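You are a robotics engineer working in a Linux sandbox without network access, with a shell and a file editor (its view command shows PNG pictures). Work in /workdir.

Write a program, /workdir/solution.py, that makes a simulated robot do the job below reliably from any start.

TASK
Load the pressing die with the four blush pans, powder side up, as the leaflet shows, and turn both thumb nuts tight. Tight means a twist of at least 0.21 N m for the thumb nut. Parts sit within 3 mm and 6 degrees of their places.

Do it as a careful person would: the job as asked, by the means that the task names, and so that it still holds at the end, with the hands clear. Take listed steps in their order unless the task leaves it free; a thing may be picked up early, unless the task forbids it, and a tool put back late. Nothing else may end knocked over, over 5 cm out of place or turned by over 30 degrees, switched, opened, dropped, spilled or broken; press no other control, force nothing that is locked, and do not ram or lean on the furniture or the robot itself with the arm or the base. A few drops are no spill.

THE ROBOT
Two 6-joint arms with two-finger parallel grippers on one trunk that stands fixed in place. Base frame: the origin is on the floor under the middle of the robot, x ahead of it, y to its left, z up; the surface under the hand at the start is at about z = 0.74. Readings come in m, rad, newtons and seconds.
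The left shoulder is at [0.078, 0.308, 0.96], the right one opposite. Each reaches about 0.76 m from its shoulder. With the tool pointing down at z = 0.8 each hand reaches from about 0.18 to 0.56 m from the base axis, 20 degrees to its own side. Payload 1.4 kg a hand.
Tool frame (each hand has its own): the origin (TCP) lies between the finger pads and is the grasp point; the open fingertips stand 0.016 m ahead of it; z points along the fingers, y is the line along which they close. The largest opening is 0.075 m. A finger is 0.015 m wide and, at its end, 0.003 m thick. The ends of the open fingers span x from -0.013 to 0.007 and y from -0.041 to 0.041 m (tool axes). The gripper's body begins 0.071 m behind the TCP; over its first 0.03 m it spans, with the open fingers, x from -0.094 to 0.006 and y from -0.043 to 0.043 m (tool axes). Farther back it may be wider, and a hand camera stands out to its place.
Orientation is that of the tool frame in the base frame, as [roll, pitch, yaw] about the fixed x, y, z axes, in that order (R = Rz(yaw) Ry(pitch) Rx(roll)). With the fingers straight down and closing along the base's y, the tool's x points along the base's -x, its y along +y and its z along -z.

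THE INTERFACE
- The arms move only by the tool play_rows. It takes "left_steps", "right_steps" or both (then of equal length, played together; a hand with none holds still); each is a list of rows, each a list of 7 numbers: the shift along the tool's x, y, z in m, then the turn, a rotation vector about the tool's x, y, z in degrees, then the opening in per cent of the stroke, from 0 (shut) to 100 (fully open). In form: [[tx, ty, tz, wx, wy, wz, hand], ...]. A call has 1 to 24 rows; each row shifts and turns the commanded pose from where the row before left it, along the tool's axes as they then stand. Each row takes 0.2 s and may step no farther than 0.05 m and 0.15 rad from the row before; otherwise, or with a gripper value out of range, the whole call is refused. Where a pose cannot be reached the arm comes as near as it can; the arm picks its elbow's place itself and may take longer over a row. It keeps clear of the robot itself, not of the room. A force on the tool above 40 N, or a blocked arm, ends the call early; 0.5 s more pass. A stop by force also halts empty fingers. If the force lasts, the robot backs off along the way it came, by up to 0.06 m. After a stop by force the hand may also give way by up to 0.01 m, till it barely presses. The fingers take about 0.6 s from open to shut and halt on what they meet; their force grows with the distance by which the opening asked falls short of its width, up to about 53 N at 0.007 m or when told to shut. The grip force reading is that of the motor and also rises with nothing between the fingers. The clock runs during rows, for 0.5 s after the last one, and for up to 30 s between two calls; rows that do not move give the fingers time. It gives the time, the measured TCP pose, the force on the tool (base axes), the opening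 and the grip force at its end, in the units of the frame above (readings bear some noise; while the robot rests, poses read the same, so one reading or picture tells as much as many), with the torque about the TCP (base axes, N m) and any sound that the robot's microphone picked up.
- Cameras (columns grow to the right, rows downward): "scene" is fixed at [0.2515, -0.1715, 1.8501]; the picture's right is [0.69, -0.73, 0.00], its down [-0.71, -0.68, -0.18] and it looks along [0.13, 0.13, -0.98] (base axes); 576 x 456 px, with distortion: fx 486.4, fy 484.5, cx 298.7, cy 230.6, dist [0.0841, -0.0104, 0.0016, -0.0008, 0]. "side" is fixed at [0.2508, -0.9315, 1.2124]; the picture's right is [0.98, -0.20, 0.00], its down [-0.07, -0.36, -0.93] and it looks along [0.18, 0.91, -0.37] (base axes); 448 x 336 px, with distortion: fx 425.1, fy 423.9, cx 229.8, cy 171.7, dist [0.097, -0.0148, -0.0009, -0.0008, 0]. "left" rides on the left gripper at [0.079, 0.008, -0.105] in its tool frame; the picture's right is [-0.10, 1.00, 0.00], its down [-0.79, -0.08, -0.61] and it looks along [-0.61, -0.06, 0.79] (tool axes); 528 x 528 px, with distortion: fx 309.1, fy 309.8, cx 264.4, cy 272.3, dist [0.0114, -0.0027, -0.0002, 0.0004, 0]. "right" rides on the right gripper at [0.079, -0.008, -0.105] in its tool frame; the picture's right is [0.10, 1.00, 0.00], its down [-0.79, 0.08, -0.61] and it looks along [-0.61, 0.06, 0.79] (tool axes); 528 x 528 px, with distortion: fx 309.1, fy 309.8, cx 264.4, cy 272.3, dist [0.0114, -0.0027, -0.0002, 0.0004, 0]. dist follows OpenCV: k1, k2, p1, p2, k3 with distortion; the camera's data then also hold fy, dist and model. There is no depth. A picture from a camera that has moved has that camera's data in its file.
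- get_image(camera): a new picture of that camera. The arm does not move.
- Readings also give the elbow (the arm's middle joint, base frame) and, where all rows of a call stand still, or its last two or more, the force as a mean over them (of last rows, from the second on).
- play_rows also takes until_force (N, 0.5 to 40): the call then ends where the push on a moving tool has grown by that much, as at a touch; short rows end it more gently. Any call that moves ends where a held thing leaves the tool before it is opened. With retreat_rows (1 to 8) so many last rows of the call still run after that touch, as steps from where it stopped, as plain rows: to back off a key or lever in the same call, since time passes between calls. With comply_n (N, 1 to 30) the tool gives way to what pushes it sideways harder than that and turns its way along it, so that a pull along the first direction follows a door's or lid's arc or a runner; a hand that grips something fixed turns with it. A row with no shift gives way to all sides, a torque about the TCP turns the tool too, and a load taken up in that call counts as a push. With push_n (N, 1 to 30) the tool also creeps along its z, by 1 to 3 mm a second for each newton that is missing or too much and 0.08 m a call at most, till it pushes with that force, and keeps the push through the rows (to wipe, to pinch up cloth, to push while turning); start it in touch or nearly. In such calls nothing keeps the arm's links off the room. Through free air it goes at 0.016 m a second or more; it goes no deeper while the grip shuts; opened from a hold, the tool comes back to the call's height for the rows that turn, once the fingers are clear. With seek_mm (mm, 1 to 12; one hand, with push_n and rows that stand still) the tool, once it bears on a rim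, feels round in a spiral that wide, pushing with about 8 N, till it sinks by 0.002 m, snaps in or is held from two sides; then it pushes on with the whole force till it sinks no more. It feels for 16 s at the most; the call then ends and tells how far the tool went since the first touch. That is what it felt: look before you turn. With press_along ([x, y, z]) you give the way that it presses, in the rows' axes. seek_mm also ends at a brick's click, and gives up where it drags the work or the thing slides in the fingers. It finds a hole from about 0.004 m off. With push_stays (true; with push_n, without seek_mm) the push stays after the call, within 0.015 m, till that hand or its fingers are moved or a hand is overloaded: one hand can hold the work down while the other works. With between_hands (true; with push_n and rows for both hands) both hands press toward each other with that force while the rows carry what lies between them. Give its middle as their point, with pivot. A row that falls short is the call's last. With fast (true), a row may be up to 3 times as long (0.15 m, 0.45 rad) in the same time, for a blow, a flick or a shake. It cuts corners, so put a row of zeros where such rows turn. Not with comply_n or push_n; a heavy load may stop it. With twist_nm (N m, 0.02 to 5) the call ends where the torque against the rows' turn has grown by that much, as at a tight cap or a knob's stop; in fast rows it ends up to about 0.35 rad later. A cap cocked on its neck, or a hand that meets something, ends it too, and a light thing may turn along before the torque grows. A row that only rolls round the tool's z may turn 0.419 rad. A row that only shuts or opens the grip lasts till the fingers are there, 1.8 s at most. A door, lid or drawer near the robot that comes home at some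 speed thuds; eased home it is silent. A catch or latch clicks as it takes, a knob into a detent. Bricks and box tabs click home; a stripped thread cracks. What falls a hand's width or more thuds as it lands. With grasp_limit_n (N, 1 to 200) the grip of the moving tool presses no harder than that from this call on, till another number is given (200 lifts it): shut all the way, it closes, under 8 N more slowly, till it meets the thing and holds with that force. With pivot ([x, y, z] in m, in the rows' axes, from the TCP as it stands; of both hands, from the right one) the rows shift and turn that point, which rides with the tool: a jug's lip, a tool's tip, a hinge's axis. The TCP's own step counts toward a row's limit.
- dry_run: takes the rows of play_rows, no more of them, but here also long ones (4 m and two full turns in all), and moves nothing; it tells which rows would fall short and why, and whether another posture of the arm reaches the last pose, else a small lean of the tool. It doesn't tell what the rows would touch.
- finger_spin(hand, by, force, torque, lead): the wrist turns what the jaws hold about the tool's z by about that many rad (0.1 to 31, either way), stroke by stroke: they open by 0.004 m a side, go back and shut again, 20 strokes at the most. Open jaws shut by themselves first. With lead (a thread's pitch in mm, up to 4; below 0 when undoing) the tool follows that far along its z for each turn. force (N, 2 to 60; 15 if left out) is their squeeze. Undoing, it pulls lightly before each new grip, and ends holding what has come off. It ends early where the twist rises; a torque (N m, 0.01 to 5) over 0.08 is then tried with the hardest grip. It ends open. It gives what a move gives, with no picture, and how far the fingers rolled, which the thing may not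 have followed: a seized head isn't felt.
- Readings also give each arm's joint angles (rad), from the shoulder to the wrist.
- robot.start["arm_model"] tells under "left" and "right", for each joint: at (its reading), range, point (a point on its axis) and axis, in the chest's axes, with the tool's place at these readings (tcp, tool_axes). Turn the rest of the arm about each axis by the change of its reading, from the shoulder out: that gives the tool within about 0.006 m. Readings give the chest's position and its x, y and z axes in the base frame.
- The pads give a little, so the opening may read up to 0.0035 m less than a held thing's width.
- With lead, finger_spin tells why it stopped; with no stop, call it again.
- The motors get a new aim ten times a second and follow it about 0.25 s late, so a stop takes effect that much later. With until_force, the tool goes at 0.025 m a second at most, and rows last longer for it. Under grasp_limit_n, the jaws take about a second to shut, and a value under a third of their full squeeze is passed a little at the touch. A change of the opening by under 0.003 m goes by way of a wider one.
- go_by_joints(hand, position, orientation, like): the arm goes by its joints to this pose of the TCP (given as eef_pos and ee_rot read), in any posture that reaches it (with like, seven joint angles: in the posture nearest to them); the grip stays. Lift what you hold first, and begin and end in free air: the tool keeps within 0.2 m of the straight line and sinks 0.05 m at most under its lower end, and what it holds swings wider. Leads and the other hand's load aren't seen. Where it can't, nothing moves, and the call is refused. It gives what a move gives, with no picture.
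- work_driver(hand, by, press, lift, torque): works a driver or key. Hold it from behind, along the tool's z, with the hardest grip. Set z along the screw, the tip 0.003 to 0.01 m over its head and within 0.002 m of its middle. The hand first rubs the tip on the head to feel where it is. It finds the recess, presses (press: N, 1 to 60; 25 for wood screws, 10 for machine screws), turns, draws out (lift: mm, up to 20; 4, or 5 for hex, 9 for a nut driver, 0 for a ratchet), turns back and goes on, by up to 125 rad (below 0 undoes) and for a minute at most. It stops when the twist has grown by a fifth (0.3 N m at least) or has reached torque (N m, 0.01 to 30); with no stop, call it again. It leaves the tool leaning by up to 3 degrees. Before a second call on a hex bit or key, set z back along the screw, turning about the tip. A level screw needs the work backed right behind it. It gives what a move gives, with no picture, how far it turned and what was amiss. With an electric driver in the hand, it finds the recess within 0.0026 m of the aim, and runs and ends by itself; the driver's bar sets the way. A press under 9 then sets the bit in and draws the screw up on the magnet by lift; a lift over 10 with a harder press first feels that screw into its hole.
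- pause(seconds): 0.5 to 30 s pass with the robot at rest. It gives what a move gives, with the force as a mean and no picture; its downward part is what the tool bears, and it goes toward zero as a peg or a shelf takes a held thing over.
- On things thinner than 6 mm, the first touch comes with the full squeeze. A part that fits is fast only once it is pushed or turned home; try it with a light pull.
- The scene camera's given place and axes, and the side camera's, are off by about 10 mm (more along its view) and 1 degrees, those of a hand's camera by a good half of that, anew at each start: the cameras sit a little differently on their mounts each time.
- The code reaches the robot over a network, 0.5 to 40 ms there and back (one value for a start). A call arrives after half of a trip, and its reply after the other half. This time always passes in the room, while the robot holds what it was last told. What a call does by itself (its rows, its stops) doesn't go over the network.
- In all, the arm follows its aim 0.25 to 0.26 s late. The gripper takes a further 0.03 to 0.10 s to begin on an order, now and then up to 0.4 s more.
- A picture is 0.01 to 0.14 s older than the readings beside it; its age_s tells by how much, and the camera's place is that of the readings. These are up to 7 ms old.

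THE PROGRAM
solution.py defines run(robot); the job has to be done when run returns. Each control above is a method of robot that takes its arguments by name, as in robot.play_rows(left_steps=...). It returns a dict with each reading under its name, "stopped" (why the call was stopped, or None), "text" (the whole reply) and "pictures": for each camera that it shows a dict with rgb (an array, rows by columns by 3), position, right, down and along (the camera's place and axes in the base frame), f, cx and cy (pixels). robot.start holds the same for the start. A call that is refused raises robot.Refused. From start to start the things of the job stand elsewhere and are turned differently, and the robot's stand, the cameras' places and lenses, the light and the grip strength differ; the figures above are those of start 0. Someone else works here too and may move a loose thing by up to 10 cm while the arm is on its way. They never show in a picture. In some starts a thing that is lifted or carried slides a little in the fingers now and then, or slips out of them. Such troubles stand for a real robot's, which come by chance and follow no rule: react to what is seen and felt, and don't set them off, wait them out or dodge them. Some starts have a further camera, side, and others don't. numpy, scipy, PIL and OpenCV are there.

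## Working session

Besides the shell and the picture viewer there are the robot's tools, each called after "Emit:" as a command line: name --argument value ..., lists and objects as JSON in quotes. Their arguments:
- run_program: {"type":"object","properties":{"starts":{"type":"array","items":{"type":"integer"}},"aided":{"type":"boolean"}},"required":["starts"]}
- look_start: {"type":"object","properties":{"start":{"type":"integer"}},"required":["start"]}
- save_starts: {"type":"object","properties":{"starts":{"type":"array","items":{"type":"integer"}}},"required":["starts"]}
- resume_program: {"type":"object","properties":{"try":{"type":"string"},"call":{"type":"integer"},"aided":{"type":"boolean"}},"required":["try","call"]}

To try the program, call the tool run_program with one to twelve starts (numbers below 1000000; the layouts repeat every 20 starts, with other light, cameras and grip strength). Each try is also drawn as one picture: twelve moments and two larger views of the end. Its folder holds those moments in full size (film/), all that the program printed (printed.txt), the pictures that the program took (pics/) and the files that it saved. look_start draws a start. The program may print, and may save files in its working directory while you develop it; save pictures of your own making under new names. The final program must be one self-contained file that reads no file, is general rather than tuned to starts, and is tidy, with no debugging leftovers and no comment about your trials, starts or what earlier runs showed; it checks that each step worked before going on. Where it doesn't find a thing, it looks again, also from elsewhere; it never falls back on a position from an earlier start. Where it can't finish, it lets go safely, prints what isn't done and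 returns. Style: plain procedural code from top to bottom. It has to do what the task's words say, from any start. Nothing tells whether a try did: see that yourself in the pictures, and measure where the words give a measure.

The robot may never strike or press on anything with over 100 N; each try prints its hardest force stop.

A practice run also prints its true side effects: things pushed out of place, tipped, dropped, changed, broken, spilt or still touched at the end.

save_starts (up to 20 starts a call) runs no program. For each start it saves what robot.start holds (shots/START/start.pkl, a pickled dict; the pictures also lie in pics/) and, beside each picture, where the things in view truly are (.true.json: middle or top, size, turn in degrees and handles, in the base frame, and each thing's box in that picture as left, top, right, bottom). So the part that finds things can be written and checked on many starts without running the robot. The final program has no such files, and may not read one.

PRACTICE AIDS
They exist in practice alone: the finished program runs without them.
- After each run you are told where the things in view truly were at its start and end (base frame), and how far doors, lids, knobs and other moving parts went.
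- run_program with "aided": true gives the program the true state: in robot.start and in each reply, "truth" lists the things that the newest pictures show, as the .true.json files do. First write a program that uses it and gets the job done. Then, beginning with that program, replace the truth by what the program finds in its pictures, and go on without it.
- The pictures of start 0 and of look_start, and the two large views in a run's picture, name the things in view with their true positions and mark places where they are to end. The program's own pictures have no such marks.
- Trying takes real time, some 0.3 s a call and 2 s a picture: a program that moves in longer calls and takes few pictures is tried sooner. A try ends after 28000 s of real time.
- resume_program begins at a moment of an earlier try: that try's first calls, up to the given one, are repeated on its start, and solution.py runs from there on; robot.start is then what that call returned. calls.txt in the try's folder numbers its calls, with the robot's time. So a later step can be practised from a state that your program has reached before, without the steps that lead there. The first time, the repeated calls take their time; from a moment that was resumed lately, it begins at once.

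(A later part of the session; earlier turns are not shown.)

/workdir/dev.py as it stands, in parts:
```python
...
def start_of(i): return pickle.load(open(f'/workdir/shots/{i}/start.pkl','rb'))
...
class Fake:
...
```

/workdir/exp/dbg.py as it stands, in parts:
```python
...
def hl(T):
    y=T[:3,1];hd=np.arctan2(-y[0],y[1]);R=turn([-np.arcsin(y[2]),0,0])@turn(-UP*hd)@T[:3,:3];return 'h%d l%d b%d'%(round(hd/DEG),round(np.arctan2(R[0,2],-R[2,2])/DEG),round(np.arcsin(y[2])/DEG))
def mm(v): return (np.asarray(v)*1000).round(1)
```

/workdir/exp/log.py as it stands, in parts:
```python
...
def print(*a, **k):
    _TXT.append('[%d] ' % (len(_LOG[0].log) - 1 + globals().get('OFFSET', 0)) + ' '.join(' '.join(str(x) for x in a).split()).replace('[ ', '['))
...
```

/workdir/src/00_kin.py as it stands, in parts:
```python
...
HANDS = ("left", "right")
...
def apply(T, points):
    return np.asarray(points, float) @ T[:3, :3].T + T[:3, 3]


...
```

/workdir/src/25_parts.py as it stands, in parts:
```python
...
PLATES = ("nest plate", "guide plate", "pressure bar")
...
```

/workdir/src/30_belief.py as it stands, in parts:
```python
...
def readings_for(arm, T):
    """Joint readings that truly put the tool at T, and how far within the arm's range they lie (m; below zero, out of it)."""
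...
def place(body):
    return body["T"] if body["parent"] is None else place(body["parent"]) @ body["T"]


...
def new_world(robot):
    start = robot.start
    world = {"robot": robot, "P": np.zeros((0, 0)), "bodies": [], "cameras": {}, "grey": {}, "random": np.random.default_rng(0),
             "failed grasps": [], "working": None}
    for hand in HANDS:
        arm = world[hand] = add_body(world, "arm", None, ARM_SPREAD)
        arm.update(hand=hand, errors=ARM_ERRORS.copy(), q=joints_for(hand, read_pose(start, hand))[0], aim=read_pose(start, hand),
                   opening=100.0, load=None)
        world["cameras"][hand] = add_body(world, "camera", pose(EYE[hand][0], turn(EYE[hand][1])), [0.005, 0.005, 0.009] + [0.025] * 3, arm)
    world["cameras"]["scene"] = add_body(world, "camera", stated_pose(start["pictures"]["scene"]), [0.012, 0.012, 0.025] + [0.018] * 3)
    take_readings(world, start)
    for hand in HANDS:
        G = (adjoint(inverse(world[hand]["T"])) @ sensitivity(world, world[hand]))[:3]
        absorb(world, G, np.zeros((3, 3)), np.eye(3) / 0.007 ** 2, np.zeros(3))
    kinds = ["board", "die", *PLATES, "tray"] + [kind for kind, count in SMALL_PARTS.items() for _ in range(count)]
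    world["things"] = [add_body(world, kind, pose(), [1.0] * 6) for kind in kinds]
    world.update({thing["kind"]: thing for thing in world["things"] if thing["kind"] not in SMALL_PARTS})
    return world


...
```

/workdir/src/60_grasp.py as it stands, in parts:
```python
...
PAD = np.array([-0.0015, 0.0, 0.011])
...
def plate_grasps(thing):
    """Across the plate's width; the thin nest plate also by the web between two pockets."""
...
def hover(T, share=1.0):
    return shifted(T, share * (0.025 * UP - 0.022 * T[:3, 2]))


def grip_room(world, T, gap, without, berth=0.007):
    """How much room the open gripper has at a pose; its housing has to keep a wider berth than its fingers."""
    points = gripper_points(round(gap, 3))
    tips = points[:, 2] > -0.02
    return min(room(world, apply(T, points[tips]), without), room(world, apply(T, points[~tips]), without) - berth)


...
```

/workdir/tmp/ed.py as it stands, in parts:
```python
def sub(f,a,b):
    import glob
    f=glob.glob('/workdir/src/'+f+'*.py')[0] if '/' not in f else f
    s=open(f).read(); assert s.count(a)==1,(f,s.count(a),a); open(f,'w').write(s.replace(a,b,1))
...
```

```bash
cd /workdir && cat src/70_insert.py src/75_nuts.py src/80_run.py
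```

```text
# ---------------------------------------------------------------- seating a part
# A seat is a dict: the kind of part, its pose "T" in the die's axes, and the "thing" that sits there, if any.
# "entry" is how far above the seat the part meets the rim that guides it, "release" how far above it the fingers open.

STACK = [("nest plate", (0.0,), 0.025, 0.0677, 0.0005), ("blush pan", POCKETS, 0.027, 0.006, 0.0027),
         ("guide plate", (0.0,), 0.035, 0.0617, 0.0), ("brass punch", POCKETS, 0.045, 0.01, 0.0005),
         ("pressure bar", (0.0,), 0.064, 0.0317, 0.0), ("thrust collar", POSTS, 0.075, 0.0197, 0.0005),
         ("thumb nut", POSTS, 0.0885, 0.0102, 0.0072)]


def new_seats():
    return [{"kind": kind, "T": pose([0, y, z]), "entry": entry, "release": release, "thing": None, "twist": 0.0}
            for kind, ys, z, entry, release in STACK for y in ys[::-1]]


def seat_pose(world, seat):
    return place(world["die"]) @ seat["T"]


def tool_over(world, hand, seat, lift):
    """The tool pose that holds the load this far above its seat."""
    return shifted(seat_pose(world, seat), lift * UP) @ inverse(world[hand]["load"]["T"])


def off_seat(world, thing, seat):
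    """How far a thing lies from its seat, in the die's axes, and its tilt."""
    T = inverse(place(world["die"])) @ place(thing)
    return T[:3, 3] - seat["T"][:3, 3], np.arccos(np.clip(T[2, 2], -1, 1))


def pressing(arm):
    """How far the tool's aim lies below it."""
    return arm["read"][2, 3] - arm["aim"][2, 3]


def rub(world, hand, T, radius, yaw):
    """Aim the tool at T by way of small circles, and of turns to and fro about the upright, pressing now more and now less."""
    path = []
    for k in range(1, 24):
        size = min(k / 14, (23 - k) / 4, 1)
        step = size * np.array([radius * np.cos(k), radius * np.sin(k), 0.0012 * (1 + np.sin(1.7 * k))])
        path.append(readings_for(world[hand], pose(T[:3, 3] + step, turn(UP * size * yaw * np.sin(0.62 * k)) @ T[:3, :3]))[0])
    play(world, hand, path)


def line_up(world, hand, seat):
    """Hold the load just over the rim that guides it; False if it is lost, or can't be brought there."""
    for _ in range(4):
        if not holding(world, hand):
            return False
        T = tool_over(world, hand, seat, seat["entry"] + 0.004)
        if readings_for(world[hand], T)[1] < -0.005 or apart(world[hand]["T"], T)[1] > 0.3:
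            return False
        float_to(world, hand, T, 0.003)
        if not see_load(world, hand):
            return False
        miss, tilt = off_seat(world, world[hand]["load"], seat)
        print(" line", mm(miss), round(tilt, 2))  #dbg
        if np.hypot(*miss[:2]) < 0.001 and tilt < 0.05:
            break
    return np.hypot(*miss[:2]) < 0.004 and tilt < 0.12


def lower(world, hand, seat):
    """Lower the load onto its seat, rubbing it in where it bears on a rim; False if it won't go."""
    arm, entry = world[hand], seat["entry"]
    for attempt in range(3 if seat["kind"] in SMALL_PARTS else 7):
        if not line_up(world, hand, seat):
            return False
        height, stuck = entry, 0
        for _ in range(30):
            depth = 0.003 if stuck else 0.004 if height > entry - 0.005 else 0.007
            T = tool_over(world, hand, seat, max(min(height, entry + 0.001) - depth, seat["release"] - 0.0015))
            if stuck:
                rub(world, hand, T, 0.001 + 0.001 * stuck, 0.008 * stuck * (seat["kind"] in PLATES))
            else:
                glide(world, hand, T, 0.002)
            stuck = stuck + 1 if pressing(arm) > 0.0022 else 0
            if (stuck or not holding(world, hand)) and not see_load(world, hand):
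                return False
            *aside, height = off_seat(world, arm["load"], seat)[0]
            print(" low", attempt, stuck, mm([*aside, height]), "lag", mm((arm["read"] - arm["aim"])[:3, 3]), arm["force"].round())  #dbg
            if height < seat["release"] + (np.clip(entry - seat["release"] - 0.006, 0.002, 0.005) if stuck else 0.0007):
                return True
            if stuck > 3 or stuck and height > entry - 0.002 and np.hypot(*aside) > 0.0015 + 0.0005 * attempt:
                break
    return False


def withdraw(world, hand):
    T = world[hand]["T"]
    glide(world, hand, shifted(T, 0.012 * UP), 0.004)
    float_to(world, hand, hover(T))


def check_seat(world, shot, thing, seat):
    """Whether the picture shows the thing properly on its seat; then it is noted there."""
    T = seat_pose(world, seat)
    off, share = misfit(world, shot, thing, T, SLIDE[thing["kind"]])
    off *= np.linalg.norm(T[:3, 3] - place(shot["camera"])[:3, 3]) / shot["lens"][0]
    print("seated?", thing["kind"], mm(off), round(share, 2), round(likeness(world, shot, thing, T, 0.001), 2))  #dbg
    if shot["placed"] and share > 0.55 and off < 0.0016:
        set_body(world, thing, T, [0.0004] * 3 + [0.003] * 3, world["die"])
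        seat["thing"] = thing
    return seat["thing"] is thing


def insert(world, hand, seat):
    """Put the hand's load on its seat, and see that it sits there."""
    thing = world[hand]["load"]
    if not (travel(world, hand, tool_over(world, hand, seat, seat["entry"] + 0.014)) and see_load(world, hand) and lower(world, hand, seat)):
        return
    let_go(world, hand, 0.008)
    withdraw(world, hand)
    if not check_seat(world, look(world, hand, [thing]), thing, seat):
        shot = look_at(world, hand, place(thing)[:3, 3], [thing])
        if shot is not None and not check_seat(world, shot, thing, seat):
            loosen(world, thing, 4 * SLIDE[thing["kind"]])
            thing["known"] = find_again(world, shot, [thing], enough=0.6)


def put_down(world, hand):
    """Put the load down in a free place, or else back where it lay, to be gripped anew."""
    arm = world[hand]
    thing = arm["load"]
    if room(world, apply(place(thing), SURFACE[thing["kind"]])) < 0.003:
        glide(world, hand, shifted(arm["T"], UP * np.clip(BOARD_TOP + POST_TOP + 0.015 - place(thing)[2, 3], 0.01, 0.08)), 0.004)
    way = way_down(world, hand, thing, inverse(thing["T"]), arm["width"], open_places(world, thing)) if holding(world, hand) else None
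    for goal in ([] if way is None else [way[1]]) + [arm["gripped"] @ thing["T"]]:
        if holding(world, hand) and travel(world, hand, hover(goal @ inverse(thing["T"]))) and see_load(world, hand):
            goal = max(goal, at_rest(world, thing, goal), key=lambda T: T[2, 3])
            T = goal @ inverse(thing["T"])
            print("put down", goal[:3, 3], goal[:3, 2], hl(T))  #dbg
            if apart(arm["T"], T)[1] < 0.2:
                glide(world, hand, shifted(T, 0.004 * UP), 0.005)
                settle(world, hand, shifted(T, 0.0005 * UP), 0.001, 2)
                let_go(world, hand)
                withdraw(world, hand)
                review(world, look(world, hand, [thing]), thing)


# ---------------------------------------------------------------- the thumb nuts

PITCH, NUT_GAP, NEARLY_HOME = 0.00125, 0.041, 0.0018
SNUG, TIGHT = 0.17, 0.36


def sweep_of(world, hand, nut, T, G, margin):
    """The widest range of turns about a post (first and last, clockwise) through which the hand can hold the grasp G on a nut at T."""
    best, first = (0.0, 0.0), None
    for yaw in np.arange(180, -181, -6) * DEG:
        P = T @ pose(R=turn(UP * yaw)) @ G
        if strain(world[hand], [P, shifted(P, 0.02 * UP)], margin) is None or grip_room(world, P, NUT_GAP, [nut]) < 0.003:
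            first = None
        else:
            first = yaw if first is None else first
            best = max(best, (first, yaw), key=lambda ends: ends[0] - ends[1])
    excess = max(best[0] - best[1] - 140 * DEG, 0) / 2
    return best[0] - excess, best[1] + excess


def swing(world, hand, T, G, first, last, step=0.14, **options):
    """Take the tool round the post from one turn to another, ending gently."""
    yaws = np.linspace(first, last, int(abs(last - first) / step) + 2)
    yaws = [*yaws[1:-1], 0.3 * yaws[-2] + 0.7 * last, last]
    return play(world, hand, [readings_for(world[hand], T @ pose(R=turn(UP * yaw)) @ G)[0] for yaw in yaws], **options)


def yaw_of(T, near):
    return near + wrap(np.arctan2(T[1, 0], T[0, 0]) - near)


def twist_on(world, hand, T):
    """The twist with which the hand turns the nut at T home."""
    arm = world[hand]
    return world["reply"][hand + "_wrist_torque"][2] + np.cross(arm["T"][:3, 3] - T[:3, 3], arm["force"])[2]


def post_frame(world, seat, lift):
    return pose(seat_pose(world, seat)[:3, 3] + lift * UP)


def see_nut(world, hand, nut, seat):
    """Measure how far above its seat the nut is; False if the pictures don't show it square on its post."""
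    for spread in (0.001, 0.002):
        set_body(world, nut, post_frame(world, seat, seat["lift"]), [0.0002, 0.0002, spread, 0.003, 0.003, 0], world["die"])
        shot = look(world, hand, [world["pressure bar"]] * (seat["lift"] < NEARLY_HOME - 0.0003))
        if shot["placed"] and measure(world, shot, [nut], (6, 4, 2.5), 0.5):
            seat["lift"] = float(off_seat(world, nut, seat)[0][2])
            print(" nut", round(nut["match"], 2), mm(seat["lift"]))  #dbg
            return True
    print("no nut", nut["match"])  #dbg
    return False


def start_nut(world, hand, seat):
    """Set the held nut on its post, and run it down till it is nearly home."""
    nut = world[hand]["load"]
    spin = inverse(spun_toward(pose(), np.cross(nut["T"][1, :3], UP)))
    first, last = sweep_of(world, hand, nut, post_frame(world, seat, 0.005), spin @ inverse(nut["T"]), 0.0)
    if first > last:
        seat["T"][:3, :3] = place(world["die"])[:3, :3].T @ turn(UP * first) @ spin[:3, :3]
    if not (travel(world, hand, tool_over(world, hand, seat, seat["entry"] + 0.014)) and see_load(world, hand) and lower(world, hand, seat)):
        return
    seat["lift"] = float(off_seat(world, nut, seat)[0][2])
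    if first > last:
        swing(world, hand, post_frame(world, seat, seat["lift"] - 0.002), spin @ inverse(nut["T"]), first, last, twist_nm=0.25)
    let_go(world, hand)
    withdraw(world, hand)
    seat["thing"] = nut
    if not (see_nut(world, hand, nut, seat) and run_down(world, seat)):
        attach(world, nut, None)
        nut["known"], seat["thing"] = False, None


def straddle(world, seat):
    """Bring the open fingers of the hand that can turn it best round a nut; gives the hand, its grasp and its sweep, or None."""
    T, options = post_frame(world, seat, seat["lift"]), []
    for hand, lean in itertools.product(HANDS, np.arange(12, 49, 6) * DEG):
        G = round_grasp("thumb nut", 0.0, lean)
        first, last = sweep_of(world, hand, seat["thing"], T, G, 0.005)
        options.append((first - last - lean + 0.3 * (hand == world["working"]), hand, G, first, last))
    _, hand, G, first, last = max(options, key=lambda option: option[0])
    print("straddle", hand, hl(G), first / DEG, last / DEG)  #dbg
    P = T @ pose(R=turn(UP * first)) @ G
    set_opening(world, hand, NUT_GAP)
    if first - last < 0.3 or not work_with(world, hand) or not travel(world, hand, hover(P)):
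        return None
    look(world, hand)
    float_to(world, hand, post_frame(world, seat, seat["lift"]) @ pose(R=turn(UP * first)) @ G)
    return hand, G, first, last


def run_down(world, seat):
    """Turn a nut, with a light grip, till it is nearly home; False if it isn't seen to go down its thread."""
    hold = straddle(world, seat)
    if hold is None:
        return False
    hand, G, first, last = hold
    for _ in range(60):
        if not see_nut(world, hand, seat["thing"], seat) and seat["lift"] > 0.006 or seat["lift"] < NEARLY_HOME + 0.0002:
            break
        T, end = post_frame(world, seat, seat["lift"]), max(last, first - 2 * np.pi * (seat["lift"] - NEARLY_HOME) / PITCH)
        open_to(world, hand, 0.0, grasp_limit_n=20.0)
        if swing(world, hand, shifted(T, -0.001 * UP), G, first, end, twist_nm=0.25):
            # It binds: turn it back with the hand.
            glide(world, hand, T @ pose(R=turn(UP * first)) @ G, 0.02)
            open_to(world, hand, NUT_GAP)
        else:
            seat["lift"] -= float(PITCH * (first - end) / (2 * np.pi))
            open_to(world, hand, NUT_GAP)
            swing(world, hand, T, G, end, first, hold=1)
        allow_for_lag(world[hand])
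    withdraw(world, hand)
    return seat["lift"] < 0.004


def tighten(world, seat, twist, back_off=0.0):
    """Turn a nut on in small steps till it holds against this twist, then back by an angle; notes the twist that it holds."""
    hold = straddle(world, seat)
    if hold is None:
        return
    hand, G, first, last = hold
    seat["twist"] = 0.0
    for _ in range(int(18 / (first - last)) + 1):
        see_nut(world, hand, seat["thing"], seat)
        T, yaw, felt, free = post_frame(world, seat, seat["lift"]), first, 0.0, twist <= SNUG
        open_to(world, hand, 0.0, grasp_limit_n=200.0)
        while yaw > last + 0.01 and seat["twist"] < twist:
            if free and yaw < first and felt < 0.11:
                free = not swing(world, hand, T, G, yaw, last, 0.06, twist_nm=0.25)
                yaw = last if free else yaw_of(world[hand]["T"] @ inverse(G), yaw)
            else:
                step = 0.04 if felt > 0.11 or yaw == first else 0.1
                swing(world, hand, T, G, yaw, yaw - step)
                yaw, free = yaw - step, free and felt < 0.11
            felt, before = twist_on(world, hand, T), felt
            seat["twist"] = min(felt, before)
            print(" t %.2f" % felt)  #dbg
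        if seat["twist"] >= twist:
            break
        open_to(world, hand, NUT_GAP)
        swing(world, hand, T, G, yaw, first, hold=1)
    print("tightened", round(seat["twist"], 2), mm(seat["lift"]))  #dbg
    while seat["twist"] >= twist and back_off > 0.01:
        if yaw > first - 0.01:
            open_to(world, hand, NUT_GAP)
            swing(world, hand, T, G, first, last)
            open_to(world, hand, 0.0)
            yaw = last
        step = min(back_off, first - yaw)
        swing(world, hand, T, G, yaw, yaw + step)
        yaw, back_off = yaw + step, back_off - step
        seat["twist"] *= back_off > 0.01
    open_to(world, hand, NUT_GAP)
    withdraw(world, hand)


# ---------------------------------------------------------------- the job

def loose_parts(world, kind):
    return [thing for thing in lying_about(world) if thing["kind"] == kind and thing["parent"] is None]


def open_seats(world, kind):
    return [seat for seat in world["seats"] if seat["kind"] == kind and seat["thing"] is None]


def nearer_hand(point):
    return HANDS[int(point[1] < 0)]


def look_again(world, thing):
    """Look at a thing from nearby."""
    hand = nearer_hand(place(thing)[:3, 3])
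    work_with(world, hand)
    shot = look_at(world, hand, place(thing)[:3, 3], [thing])
    if shot is not None and shot["placed"]:
        review(world, shot, thing)
        take_stock(world, shot)


def search(world, kind):
    """Look for a missing part: where it was last, then from above, on the die and all over the table."""
    thing = next(thing for thing in world["things"] if thing["kind"] == kind and not thing["known"])
    last, die = np.append(place(thing)[:2, 3], BOARD_TOP), apply(place(world["die"]), [0, 0, 0.03])
    hands = (nearer_hand(last), other_hand(nearer_hand(last)))
    views = [(hands[0], last), ("scene", None), (hands[0], die), (hands[1], die)] + [(hand, k) for hand in hands[::-1] for k in range(len(OUTLOOKS))]
    print("search", kind, last)  #dbg
    for name, where in views:
        if name == "scene":
            shot = look(world, name) if all(park(world, hand) for hand in HANDS) else None
        else:
            work_with(world, name)
            shot = look_over(world, name, where) if np.ndim(where) == 0 else look_at(world, name, where, distance=0.27)
        if shot is not None:
            for seat in open_seats(world, kind) if name in HANDS and kind != "thumb nut" else ():
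                if likeness(world, shot, thing, seat_pose(world, seat), 0.001) > 0.7 and check_seat(world, shot, thing, seat):
                    return True
            take_stock(world, shot)
            if loose_parts(world, kind):
                return True
    return False


def bring(world, seat):
    """One attempt to fetch a part of the seat's kind and seat it, to put it where it can be gripped better, or to clear the way to it."""
    thing = min(loose_parts(world, seat["kind"]), key=lambda thing: thing.get("beyond reach", 0) - place(thing)[1, 3])
    for _ in range(4):
        grasp = approach(world, thing, seat if thing["kind"] == seat["kind"] else None)
        if grasp is None or not grasp["in the way"]:
            break
        thing = grasp["in the way"][0]
        print("in the way", thing["kind"])  #dbg
    if grasp is None or grasp["in the way"]:
        if thing["known"]:
            thing["beyond reach"] = thing.get("beyond reach", 0) + 1
            look_again(world, thing)
        return
    hand = grasp["hand"]
    if pick_up(world, thing, grasp) and thing["kind"] == seat["kind"]:
        way = way_in(world, hand, thing, inverse(thing["T"]), world[hand]["width"], seat_pose(world, seat), -0.002)
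        if way is not None:
            seat["T"] = inverse(place(world["die"])) @ way[1]
            if seat["kind"] == "thumb nut":
                start_nut(world, hand, seat)
            else:
                insert(world, hand, seat)
    for _ in range(3):
        if holding(world, hand):
            put_down(world, hand)


def fill(world, kind):
    """Fill the seats of one kind; False if that can't be done."""
    for _ in range(10 + 4 * len(open_seats(world, kind))):
        if not open_seats(world, kind) or any(world[hand]["load"] is not None for hand in HANDS):
            break
        if loose_parts(world, kind):
            bring(world, open_seats(world, kind)[0])
        elif not search(world, kind):
            break
    return not open_seats(world, kind)


def clamp(world):
    """Tighten the nuts in turn. The first one to bear levers the bar's other end up, so it is eased till the second bears too."""
    near, far = world["seats"][-2:]
    tighten(world, far, SNUG, back_off=110 * DEG)
    tighten(world, near, SNUG)
    for seat in (far, near, far):
        tighten(world, seat, TIGHT)
    for seat in (near, far):
        if seat["twist"] < TIGHT:
            tighten(world, seat, TIGHT)


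def load_die(world):
    for kind, *_ in STACK:
        if not fill(world, kind):
            return
    clamp(world)


def finish(world):
    """Put down what is still held, take the hands away and tell what isn't done."""
    for hand in HANDS:
        if holding(world, hand):
            put_down(world, hand)
    for hand in sorted(HANDS, key=lambda hand: hand != world["working"]):
        park(world, hand)
    undone = [f"{len(open_seats(world, kind))} x {kind} not in place" for kind, *_ in STACK if open_seats(world, kind)]
    undone += ["a thumb nut isn't tight" for seat in world["seats"][-2:] if seat["thing"] is not None and seat["twist"] < 0.25]
    print("Not done: " + "; ".join(undone) if undone else "The die is loaded; the nuts held %.2f and %.2f N m." % tuple(seat["twist"] for seat in world["seats"][-2:]))


def run(robot):
    world = new_world(robot)
    world["seats"] = new_seats()
    for hand in HANDS:
        park(world, hand)
    take_stock(world, look(world, "scene"))
    for hand in HANDS[::-1]:
        work_with(world, hand)
        for k in range(len(OUTLOOKS)):
            shot = look_over(world, hand, k)
            if shot is not None:
                take_stock(world, shot)
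    if world["die"]["known"]:
        load_die(world)
    finish(world)
```

```bash
cd /workdir && cat exp/dbg.py exp/log.py; cat tmp/t_survey.py tmp/t_plan.py tmp/t_g.py; cat resume.sh; cat tmp/ed.py; cat ev.py
```

```text
np.set_printoptions(precision=4,suppress=True,linewidth=200)
WEB=1
def hl(T):
    y=T[:3,1];hd=np.arctan2(-y[0],y[1]);R=turn([-np.arcsin(y[2]),0,0])@turn(-UP*hd)@T[:3,:3];return 'h%d l%d b%d'%(round(hd/DEG),round(np.arctan2(R[0,2],-R[2,2])/DEG),round(np.arcsin(y[2])/DEG))
def mm(v): return (np.asarray(v)*1000).round(1)

import pickle, traceback, os, time
class Logged:
    def __init__(s, r):
        s._r = r; s.start = r.start; s.Refused = r.Refused; s.log = [('start', {'offset': globals().get('OFFSET', 0)}, s._slim(r.start))]; s.snaps = {}
    def _slim(s, rep):
        out = dict(rep)
        out['pictures'] = {c: {k: (cv2.imencode('.png', v)[1] if k == 'rgb' else v) for k, v in p.items()} for c, p in (rep.get('pictures') or {}).items()}
        return out
    def snap(s):
        if _W and s.log[-1][0] == 'get_image': s.snaps[len(s.log) - 1] = pickle.dumps(dict(_W[0], robot=None))
    def __getattr__(s, n):
        f = getattr(s._r, n)
        def g(**k):
            s.snap(); rep = f(**k); s.log.append((n, k, s._slim(rep)))
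            for l in rep['text'].split('\n'):
                if 'sound' in l or 'heard' in l: print('SOUND', l)
            return rep
        return g
_LOG = [None]; _W = []
_run = run; _print = print; _TXT = []; _new_world = new_world
def new_world(robot):
    _W.append(_new_world(robot)); return _W[0]
def print(*a, **k):
    _TXT.append('[%d] ' % (len(_LOG[0].log) - 1 + globals().get('OFFSET', 0)) + ' '.join(' '.join(str(x) for x in a).split()).replace('[ ', '['))
def run(robot):
    r = Logged(robot); _LOG[0] = r
    try:
        _run(r)
    except Exception:
        _TXT.append(traceback.format_exc())
    finally:
        r.snap(); open('out.txt', 'w').write('\n'.join(_TXT) + '\n'); _print('\n'.join(_TXT[-1:])[-300:], 'cpu %d' % time.process_time())
        pickle.dump((r.log, r.snaps), open('log.pkl', 'wb'))
exec(open('/workdir/dev.py').read())
_p=print
if len(sys.argv)>2: print=lambda *a:0
class R(Fake):
    def get_image(s,camera): return {'pictures':{camera:s.pic}}
def play(*a,**k): pass
for run in sys.argv[1:]:
    i=int(run.split('start')[1]);log,_=load_log(run)
    ss=[s for s in shots_of(run) if s['i']>0];n=13 if run>'009' else 99
    out=[]
    for s in ss:
        if out and s['cam']==out[-1]['cam'] and s['cam']!='scene' and apart(rd(s['rep'],s['cam']),rd(out[-1]['rep'],s['cam']))[0]<.003: continue
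        out.append(s)
    ss=out[:n]
    st=dict(log[0][2]);r=R(st);t0=time.time();w=new_world(r);ims=[];pl=''
    for s in ss:
        take_readings(w,s['rep']);r.pic=s['pic'];sh=look(w,s['cam']);pl+='.' if sh['placed'] else 'X';take_stock(w,sh);ims.append(overlay(w,sh,1))
    _p(i,pl,'%.0fs'%(time.time()-t0),compare(w,i%20,lim=.004),[(b['kind'][-5:],round(float(b['score']),2)) for b in w['things'] if b.get('score',9)<1.15],'lead',[round(float(b['lead']),2) for b in w['things'] if b['kind'] in SMALL_PARTS and b['kind'][-1]!='r' and b['lead']<.08],flush=True)
    save('s%d'%i,grid(ims,4))
    w['robot']=None;w['seats']=new_seats();pickle.dump(w,open('tmp/w%d.pkl'%i,'wb'))
exec(open('/workdir/dev.py').read())
for i in sys.argv[1:]:
    w=pickle.load(open('tmp/w%s.pkl'%i,'rb'));out=[];t0=time.time()
    for seat in w['seats']:
        ths=loose_parts(w,seat['kind'])
        if not ths: continue
        th=min(ths,key=lambda t:-place(t)[1,3]);g=plan_grasp(w,th,seat);T=place(th)
        if g is None: out.append('%s %s NONE'%(th['kind'],T[:2,3].round(2)))
        elif g['cost']>4.5: out.append('%s %s %s %s c%.1f sp%.0f%s'%(th['kind'].split()[th['kind'] not in PLATES],T[:2,3].round(2),g['hand'][0],hl(T@g['G']),g['cost'],mm(readings_for(w[g['hand']],T@g['G'])[1]),' W'*len(g['in the way'])))
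        set_body(w,th,seat_pose(w,seat),[.0004]*6,w['die']);seat['thing']=th
    print(i,'%.0fs'%(time.time()-t0),'; '.join(out),flush=True)
exec(open('/workdir/dev.py').read())
for a in sys.argv[1:]:
    run,i,kind=a.split(':');w,sh=moment(run,int(i))
    kind=[k for k in SHAPES if k.endswith(kind) or k.startswith(kind)][0];seat=open_seats(w,kind)[0]
    for th in loose_parts(w,kind):
        t=time.time();g=plan_grasp(w,th,seat);T=place(th)
        if g is None: print(a,T[:3,3],None);continue
        way=way_in(w,g['hand'],th,g['held'],g['width'],seat_pose(w,seat),0.0005)
        print(a,T[:2,3].round(3),T[:3,2].round(1),g['hand'],hl(T@g['G']),mm(apply(g['held'],PAD)),'c%.1f'%g['cost'],'spare',mm(readings_for(w[g['hand']],T@g['G'])[1]),[o['kind'] for o in g['in the way']],None if way is None else hl(way[1]@g['held']),'%.1fs'%(time.time()-t))
#!/bin/bash
# resume.sh RUN CALL [extra exp file]
cd /workdir; python3 - $1 $2 <<'P'
import pickle,sys,base64,zlib
log,snaps=pickle.load(open(f'runs/{sys.argv[1]}/log.pkl','rb'));off=log[0][1].get('offset',0)
open('tmp/snap.py','w').write("import pickle,zlib,base64\nOFFSET=%s\nSNAP=%r\n"%(sys.argv[2],base64.b64encode(zlib.compress(snaps[int(sys.argv[2])-off]))))
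P
./build.sh tmp/snap.py ${3:-exp/resume.py}
def sub(f,a,b):
    import glob
    f=glob.glob('/workdir/src/'+f+'*.py')[0] if '/' not in f else f
    s=open(f).read(); assert s.count(a)==1,(f,s.count(a),a); open(f,'w').write(s.replace(a,b,1))
def func(f,name,text):
    import glob,re
    f=glob.glob('/workdir/src/'+f+'*.py')[0]
    s=open(f).read(); m=re.search(r'^def '+name+r'\(.*?(?=^\S|\Z)',s,re.S|re.M)
    m=re.search(r'^def '+name+r'\([^\n]*\n(?:(?:[ \t][^\n]*)?\n)*',s,re.M); assert m,name
    open(f,'w').write(s[:m.start()]+(text.strip('\n')+'\n\n\n' if text.strip() else '')+s[m.end():])
# ev.py RUN [from] [to] [extra keep regex]: notable events only, capped
import sys,re
run=sys.argv[1];a=int(sys.argv[2]) if len(sys.argv)>2 else 28;b=int(sys.argv[3]) if len(sys.argv)>3 else 10**6;keep=sys.argv[4] if len(sys.argv)>4 else None
out=[];last=None
for l in open(f'/workdir/runs/{run}/out.txt'):
    m=re.match(r'\[(\d+)\] (.*)',l)
    if not m: out.append(l.strip()[:150]);continue
    n,t=int(m[1]),m[2];w=t.split()
    if not a<=n<=b: continue
    if not(keep and re.match(keep,t)):
        if w[0] in('look','line','nut','t','straddle') or t.endswith('False') and w[0]=='unplaced': continue
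        if w[0]=='load' and float(w[2])<5 and float(w[4])>.5: continue
        if w[0]=='low' and w[2]!='4': continue
        if w[0]=='review' and float(w[3])>.95: continue
        if w[0]=='gripped' and -4<float(w[2])-float(w[4])<2: continue
        if w[0]=='seated?' and float(w[3])<1.6 and float(w[4])>.55: out.append('ok');continue
        if w[0]=='pick' and float(w[-1])<3: out.append('%d %s'%(n,w[1][:2]+w[2][:2]));continue
    t=re.sub(r'blush |brass |thrust |thumb |pressure | plate| lag.*|stopped in row |\(|\)|array|,| hand: the','',t);t=re.sub(r'(\.\d{3})\d+',r'\1',t);t=re.sub(r'\b0\.','.',t).replace('left','L').replace('right','R').replace('. ',' ')[:64]
    key=re.sub(r'[\d.-]','',t)
    if key==last and w[0]=='stopped': continue
    last=key;out.append('%d %s'%(n,t))
s='; '.join(out);print(run,s if len(s)<2600 else s[:1700]+' ..... '+s[-900:])
```

```bash
cd /workdir && cat dev.py show.py
```

```text
import time,glob,pickle,sys,os,json
from scipy.optimize import least_squares
for _f in sorted(glob.glob('/workdir/src/*.py')): exec(compile(open(_f).read(),_f,'exec'))
np.set_printoptions(precision=4,suppress=True,linewidth=200)
def load_log(run):
    return pickle.load(open(f'/workdir/runs/{run}/log.pkl','rb'))
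def shots_of(run):
    log,notes=load_log(run);out=[];last=None
    for i,(n,k,rep) in enumerate(log):
        if 'clock' in rep: last=rep
        for c,p in rep['pictures'].items():
            p=dict(p);p['rgb']=cv2.imdecode(p['rgb'],1);out.append(dict(i=i,cam=c,pic=p,rep=last,truth=rep.get('truth')))
    return out
def start_of(i): return pickle.load(open(f'/workdir/shots/{i}/start.pkl','rb'))
def truth_of(i):
    th={}
    for f in glob.glob(f'/workdir/shots/{i}/pics/*.true.json'):
        for t in json.load(open(f))['things']: th[(t['name'],tuple(t['centre']))]=t
    return list(th.values())
def save(n,rgb,sc=1):
    if sc!=1: rgb=cv2.resize(rgb,None,fx=sc,fy=sc,interpolation=cv2.INTER_CUBIC if sc>1 else cv2.INTER_AREA)
    cv2.imwrite(f'/workdir/tmp/{n}.png',np.ascontiguousarray(rgb[...,::-1]) if rgb.ndim==3 else rgb)
def grid(ims,cols):
    H=max(i.shape[0] for i in ims);W=max(i.shape[1] for i in ims)
    M=np.zeros(((len(ims)+cols-1)//cols*H,cols*W,3),np.uint8)
    for k,i in enumerate(ims): M[k//cols*H:k//cols*H+i.shape[0],k%cols*W:k%cols*W+i.shape[1]]=i
    return M
def rd(rep,h): return pose(rep[h+'_eef_pos'],Rotation.from_euler('xyz',rep[h+'_ee_rot']).as_matrix())

class Fake:
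    def __init__(s,st): s.start=st
def overlay(world,shot,sc=2,things=None,mask=True):
    im=cv2.resize(shot['rgb'].astype('u1'),None,fx=sc,fy=sc,interpolation=cv2.INTER_CUBIC);C=place(shot['camera'])
    if mask:
        cs,_=cv2.findContours(cv2.resize((shot['robot']<8).astype('u1'),None,fx=sc,fy=sc),cv2.RETR_LIST,cv2.CHAIN_APPROX_SIMPLE);cv2.drawContours(im,cs,-1,(255,0,255),1)
    for b in things or world['things']+([world[shot['name']]] if shot['name'] in HANDS else []):
        if not b['known'] and b['kind']!='arm': continue
        rows=visible_edges(world,shot,b,place(b))
        col={'blush pan':(0,0,255),'thumb nut':(255,255,0),'thrust collar':(255,0,0)}.get(b['kind'],(0,255,0))
        for u in project(shot['lens'],apply(inverse(C)@place(b),rows[:,:3])): cv2.circle(im,tuple(np.round(((u+.5)*sc-.5)*16).astype(int)),8,col,-1,cv2.LINE_AA,4)
    return im
Y0={0:-.06,4:-.06,6:-.01,8:-.01,11:-.01,17:-.01,2:.09,9:.09,10:.09,16:.09,5:.14,15:.14}
def to_truth(world,i): return pose([.55,Y0.get(i%20,.04),.752])@inverse(place(world['board']))
def compare(world,i,tr=None,lim=.006):
    A=to_truth(world,i);tr=tr or truth_of(i);out=[]
    for b in world['things'][2:]:
        c=[t for t in tr if t['name']==b['kind']]
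        if not b['known']: out.append('MISSING '+b['kind']);continue
        if not c: continue
        T=A@place(b);t=min(c,key=lambda t:np.linalg.norm(t['centre']-T[:3,3]));e=T[:3,3]-t['centre'];tilt=np.arccos(np.clip(T[2,2],-1,1))/DEG
        if np.linalg.norm(e)>lim or abs(tilt-t.get('tilt',0))>10: out.append('%s %s err %s tilt %d/%d'%(b['kind'],t['centre'],(e*1000).round(1),tilt,t.get('tilt',0)))
    return out
exec(open('/workdir/exp/dbg.py').read())
_LOGS={}
def moment(run,i):
    if run not in _LOGS: _LOGS[run]=load_log(run)
    log,snaps=_LOGS[run]
    i-=log[0][1].get('offset',0)
    while i not in snaps: i-=1
    w=pickle.loads(snaps[i]);(c,p),=log[i][2]['pictures'].items();p=dict(p,rgb=cv2.imdecode(p['rgb'],1));return w,new_shot(w,c,p)
# show.py run mode idx... ; mode: f full, t top half, c centre crop x2, z centre x4; add r for raw
exec(open('/workdir/dev.py').read())
run,mode=sys.argv[1:3];ims=[]
for a in sys.argv[3:]:
    i,*at=map(int,a.split(','));w,sh=moment(run,i);sc=4 if 'z' in mode else 2 if 'c' in mode else 1
    im=overlay(w,sh,sc,mask=False) if 'r' not in mode else cv2.resize(sh['rgb'].astype('u1'),None,fx=sc,fy=sc,interpolation=cv2.INTER_CUBIC)
    if sc>1:
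        u,v=np.array(at)*sc if at else (project(sh['lens'],apply(inverse(sh['camera']['T']),[.005,0,.018]))*sc).astype(int);im=im[max(v-180,0):v+180,max(u-220,0):u+220]
    elif 't' in mode and sh['name']!='scene': im=im[:350]
    if sh['name']!='scene': im=im[::-1,::-1]
    im=np.ascontiguousarray(im);cv2.putText(im,str(i),(3,14),0,.5,(0,255,255));ims.append(im)
save('a',grid(ims,min(3,len(ims))))
```

```bash
cd /workdir && export OMP_NUM_THREADS=1 && cat > tmp/a1.py <<'E'
exec(open('/workdir/dev.py').read())
for i in (0,1,2,3):
    w=new_world(Fake(start_of(i)))
    print([mm((w[h]['T']-w[h]['read'])[:3,3]) for h in HANDS],[w[h]['read'][:3,3] for h in HANDS])
E
python3 tmp/a1.py; ls runs | tail -50 | tr '\n' ' '
```

```text
[array([-1.5, -0.6,  1.9]), array([-1.6,  0.8,  0.7])] [array([0.291 , 0.415 , 0.9741]), array([ 0.2198, -0.4994,  1.0144])]
[array([-1.3,  0.7,  1.8]), array([-1.3,  0.9,  1.1])] [array([0.3181, 0.1027, 0.9745]), array([ 0.2433, -0.4817,  0.9733])]
[array([-1.3,  0.7,  1.8]), array([-1.7, -0.5,  1.8])] [array([0.3144, 0.1142, 0.9745]), array([ 0.2969, -0.1533,  1.0069])]
[array([-1.4,  0.7,  1.8]), array([-1.4,  0.7,  1.5])] [array([0.3012, 0.1438, 0.9744]), array([ 0.2696, -0.4473,  0.9728])]
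005_start2 005_start20 005_start25 006_start2 007_start1 008_start12 008_start13 008_start15 008_start19 008_start2 008_start23 008_start3 008_start5 008_start7 008_start9 009_start10 010_start10 011_start10 012_start10 013_start10 014_start10 015_start10 016_start10 017_start10 018_start10 019_start30 019_start41 019_start44 019_start49 020_start44 021_start41 022_start42 022_start44 022_start47 023_start42 024_start42 025_start42 025_start45 025_start46 025_start47 026_start60 026_start61 026_start62 026_start63 026_start66 026_start68 026_start73 026_start78 027_start60 027_start61 
```

```bash
cd /workdir && export OMP_NUM_THREADS=1 && python3 - <<'E'
exec(open('tmp/ed.py').read())
sub('30','np.eye(3) / 0.007 ** 2','np.diag(1 / np.square([0.003, 0.006, 0.003]))')
E
(python3 tmp/t_survey.py 026_start60 026_start61 026_start66 026_start68 > tmp/o1.txt 2>&1 &) ; python3 tmp/t_survey.py 026_start62 026_start63 025_start45 008_start15 ; sleep 10; cat tmp/o1.txt
```

```text
62 ............. 20s ['nest plate [0.55, 0.352, 0.763] err [-0.9  3.5 -3.1] tilt 0/0', 'blush pan [0.752, -0.216, 0.745] err [-5.5  2.8  0. ] tilt 0/0'] [] lead []
63 ............. 23s [] [] lead []
45 ............. 20s ['blush pan [0.568, -0.18, 0.752] err [ 3.1 -0.6 -2.6] tilt 23/29'] [] lead []
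15 ........... 21s [] [] lead []
60 ............. 17s [] [] lead []
61 ............. 17s [] [] lead []
66 ............. 20s [] [] lead []
68 ............. 21s [] [] lead [0.06]
```

```bash
cd /workdir && export OMP_NUM_THREADS=1 && (python3 tmp/t_plan.py 60 61 66 68 > tmp/o1.txt 2>&1 &) ; python3 tmp/t_plan.py 62 63 45 15; sleep 15; cat tmp/o1.txt; python3 ev.py 026_start60 28 400
```

```text
62 22s pan [ 0.74 -0.22] r h22 l52 b0 c6.4 sp8; punch [ 0.51 -0.25] r h90 l30 b0 c9.6 sp78; pressure [0.65 0.09] l h90 l0 b-27 c6.5 sp14
63 18s punch [ 0.58 -0.3 ] r h91 l19 b-15 c10.3 sp64; pressure [0.65 0.04] l h-90 l42 b21 c5.1 sp12; collar [0.57 0.36] l h-97 l-1 b0 c10.2 sp23
45 28s punch [ 0.68 -0.02] r h24 l54 b0 c5.8 sp30; punch [ 0.7 -0.2] r h12 l40 b0 c10.9 sp14; nut [ 0.44 -0.18] r h78 l27 b0 c5.8 sp165
15 14s collar [ 0.68 -0.03] r h24 l52 b0 c6.0 sp16
60 43s nest plate [0.55 0.2 ] NONE; punch [ 0.64 -0.4 ] r h3 l36 b1 c10.9 sp15; pressure bar [ 0.65 -0.06] NONE
61 18s pressure [0.65 0.04] l h-90 l48 b21 c6.4 sp8
66 24s pan [ 0.75 -0.26] r h3 l50 b0 c16.6 sp-3; pressure [ 0.65 -0.01] l h-90 l48 b21 c7.2 sp9
026_start60 28 nepl; ok; 65 blpa; ok; 85 blpa; ok; 112 blpa; ok; 132 blpa; ok; 151 pick guide L [.557 .116 .767] h0 l18 b0 cost 4.2; 166 put down [.555 .115 .768] [.004 .006 1 ] h0 l18 b0; 172 pick guide L [.555 .114 .769] h0 l18 b0 cost 3.6; 183 put down [.555 .113 .768] [.004 .007 1 ] h0 l18 b0; 190 pick guide L [.555 .112 .769] h0 l18 b0 cost 3.7; 202 put down [.555 .111 .769] [.001 .005 1 ] h0 l18 b0; 208 pick guide L [.554 .11 .769] h0 l18 b0 cost 3.6; 222 put down [.306 -.041 .747 ] [  1.] h-54 l18 b0; 229 pick guide L [.307 -.042 .748] h-54 l18 b0 cost 3.3; 242 put down [.306 -.041 .747 ] [  1.] h-54 l18 b0; 249 pick guide L [.307 -.04 .748] h-54 l18 b0 cost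 3.3; 263 put down [.306 -.041 .747 ] [  1.] h-54 l18 b0; 270 pick guide L [.306 -.041 .748] h-54 l18 b0 cost 3.3; 281 put down [.305 -.041 .747 ] [  1.] h-54 l18 b0; 288 pick guide L [.305 -.041 .748] h-54 l18 b0 cost 3.3; 302 put down [.305 -.041 .747 ] [  1.] h-54 l19 b0; 308 pick guide L [.306 -.042 .748] h-54 l18 b0 cost 3.3; 320 put down [.305 -.041 .747 ] [  1.] h-54 l18 b0; 326 pick guide L [.305 -.042 .748] h-54 l18 b0 cost 3.3; 339 put down [.305 -.041 .747 ] [  1.] h-54 l18 b0; 345 pick guide L [.305 -.041 .748] h-54 l18 b0 cost 3.3; 357 put down [.305 -.042 .747] [  1.] h-54 l18 b0; 363 pick guide L [.304 -.043 .748] h-54 l18 b0 cost 3.3; 375 put down [.304 -.042 .747 ] [  1.] h-54 l19 b0; 381 pick guide L [.305 -.043 .747] h-54 l18 b0 cost 3.3; 392 put down [.304 -.042 .747 ] [  1.] h-54 l18 b0; 398 pick guide L [.304 -.043 .747] h-54 l18 b0 cost 3.3
```

```bash
cd /workdir && export OMP_NUM_THREADS=1 && cat > tmp/a1.py <<'E'
exec(open('/workdir/dev.py').read())
for i in (60,61,62,63,66,68,45,15):
    w=pickle.load(open('tmp/w%s.pkl'%i,'rb'))
    for h in HANDS:
        a=w[h];sd=np.sqrt(np.diag(w['P'])[a['slot']])
        print(i,h[0],mm(a['errors'][:6]).round(),mm(a['errors'][12:18]).round(),'sd c',mm(sd[12]))
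w=pickle.load(open('tmp/w60.pkl','rb'))
for k in PLATES: print(k,place(w[k])[:3,3],place(w[k])[:3,0],w[k]['known'])
for kind in ('nest plate','pressure bar'):
  th=w[kind];T=place(th)
  for h in HANDS:
    o=[]
    for g in plate_grasps(th):
        P=T@g['G'];o.append((min(readings_for(w[h],P)[1],readings_for(w[h],hover(P))[1]),hl(P),mm(apply(g['G'],PAD)),g))
    o.sort(key=lambda e:-e[0]);print(kind,h,sum(e[0]>0 for e in o),[(mm(e[0]),e[1],e[2],mm(grip_room(w,T@e[3]['G'],e[3]['gap'],[th],.002))) for e in o[:60:20]])
E
python3 tmp/a1.py
```

```text
60 l [  3.  18. -18. -49.   4.  28.] [-15.   1.   5.  -3. -14.  -1.] sd c 2.7
60 r [  3.  -2.  -5. -85.  -0.  43.] [-21.  -7.   4.   4.  -3.   0.] sd c 3.3
61 l [ -5.  12.  -8. -10. -17.  21.] [ -6.   1.   4.   0. -14.   1.] sd c 2.6
61 r [-3. 10.  2. 48. 13. -6.] [ 10.   1.   1.   3. -15.  -1.] sd c 3.5
62 l [ -1.  14.  -8. -30. -14.   9.] [-8.  4.  7. -1. -8. -1.] sd c 3.7
62 r [ -6.  -3.   8.  37. -20.  33.] [ 8. -2.  2. -1. -6. -2.] sd c 2.6
63 l [ -8.  13.  -8.  12. -11.  14.] [ -1.   2.   4.  -2. -13.   2.] sd c 3.5
63 r [ -3.  10.  -8. -25. -14.  -2.] [ -7.   0.   2.  -1. -16.  -1.] sd c 2.6
66 l [ -5.  11.  -9.  -7. -18. -57.] [ -4.   1.   2.   0. -14.   1.] sd c 2.8
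66 r [ -2.   6.  -6. -24.  -8.  84.] [ -7.  -2.   3.  -1. -13.  -0.] sd c 2.7
68 l [  2.  12. -10. -19.  15.   5.] [ -7.  -2.   3.   0. -13.  -0.] sd c 2.6
68 r [  1.   7.  -2. -25.  15.  21.] [ -7.  -1.   3.   1. -14.   0.] sd c 3.4
45 l [ -0.  20. -12.  47.   5.  30.] [  7.  -1.   2.   0. -17.  -0.] sd c 3.3
45 r [  3.  13.   3.  62.  16. -36.] [ 14.  -1.   0.   2. -20.   1.] sd c 2.8
15 l [-4. 12. -5. 42. 15. 17.] [  5.  -2.   3.  -5. -12.   1.] sd c 3.6
15 r [-11.   8.  -8.  -4. -49.  18.] [ -4.  -3.   1.  -0. -12.  -2.] sd c 2.8
nest plate [0.5503 0.2005 0.7639] [0.0013 1.     0.0012] True
guide plate [0.5505 0.1159 0.7674] [ 0.0009  1.     -0.0001] True
pressure bar [ 0.651  -0.0627  0.7657] [ 1.     -0.0006  0.0029] True
nest plate left 565 [(np.float64(181.1), 'h0 l30 b-27', array([ 0., 76.,  1.]), np.float64(-5.9)), (np.float64(171.4), 'h0 l42 b15', array([ 0., 76.,  1.]), np.float64(-4.4)), (np.float64(165.9), 'h0 l42 b27', array([ 0., 76.,  1.]), np.float64(-5.8))]
nest plate right 6 [(np.float64(21.3), 'h0 l48 b27', array([ 0., 76.,  1.]), np.float64(-6.0)), (np.float64(-25.2), 'h0 l42 b27', array([ 0., 19.,  1.]), np.float64(-5.8)), (np.float64(-38.3), 'h0 l42 b27', array([0., 0., 1.]), np.float64(-5.8))]
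pressure bar left 0 [(np.float64(-0.1), 'h-90 l48 b27', array([ 0. , 76. ,  3.5]), np.float64(-2.1)), (np.float64(-15.5), 'h-90 l42 b27', array([ 0. , 38. ,  3.5]), np.float64(-2.0)), (np.float64(-22.1), 'h90 l-24 b-27', array([ 0. , 38. ,  3.5]), np.float64(-0.7))]
pressure bar right 40 [(np.float64(8.6), 'h90 l36 b-27', array([  0., -76.,   1.]), np.float64(-4.5)), (np.float64(3.5), 'h90 l30 b-27', array([  0., -57.,   1.]), np.float64(-4.3)), (np.float64(-0.6), 'h-90 l0 b27', array([  0., -76.,   1.]), np.float64(-2.1))]
```

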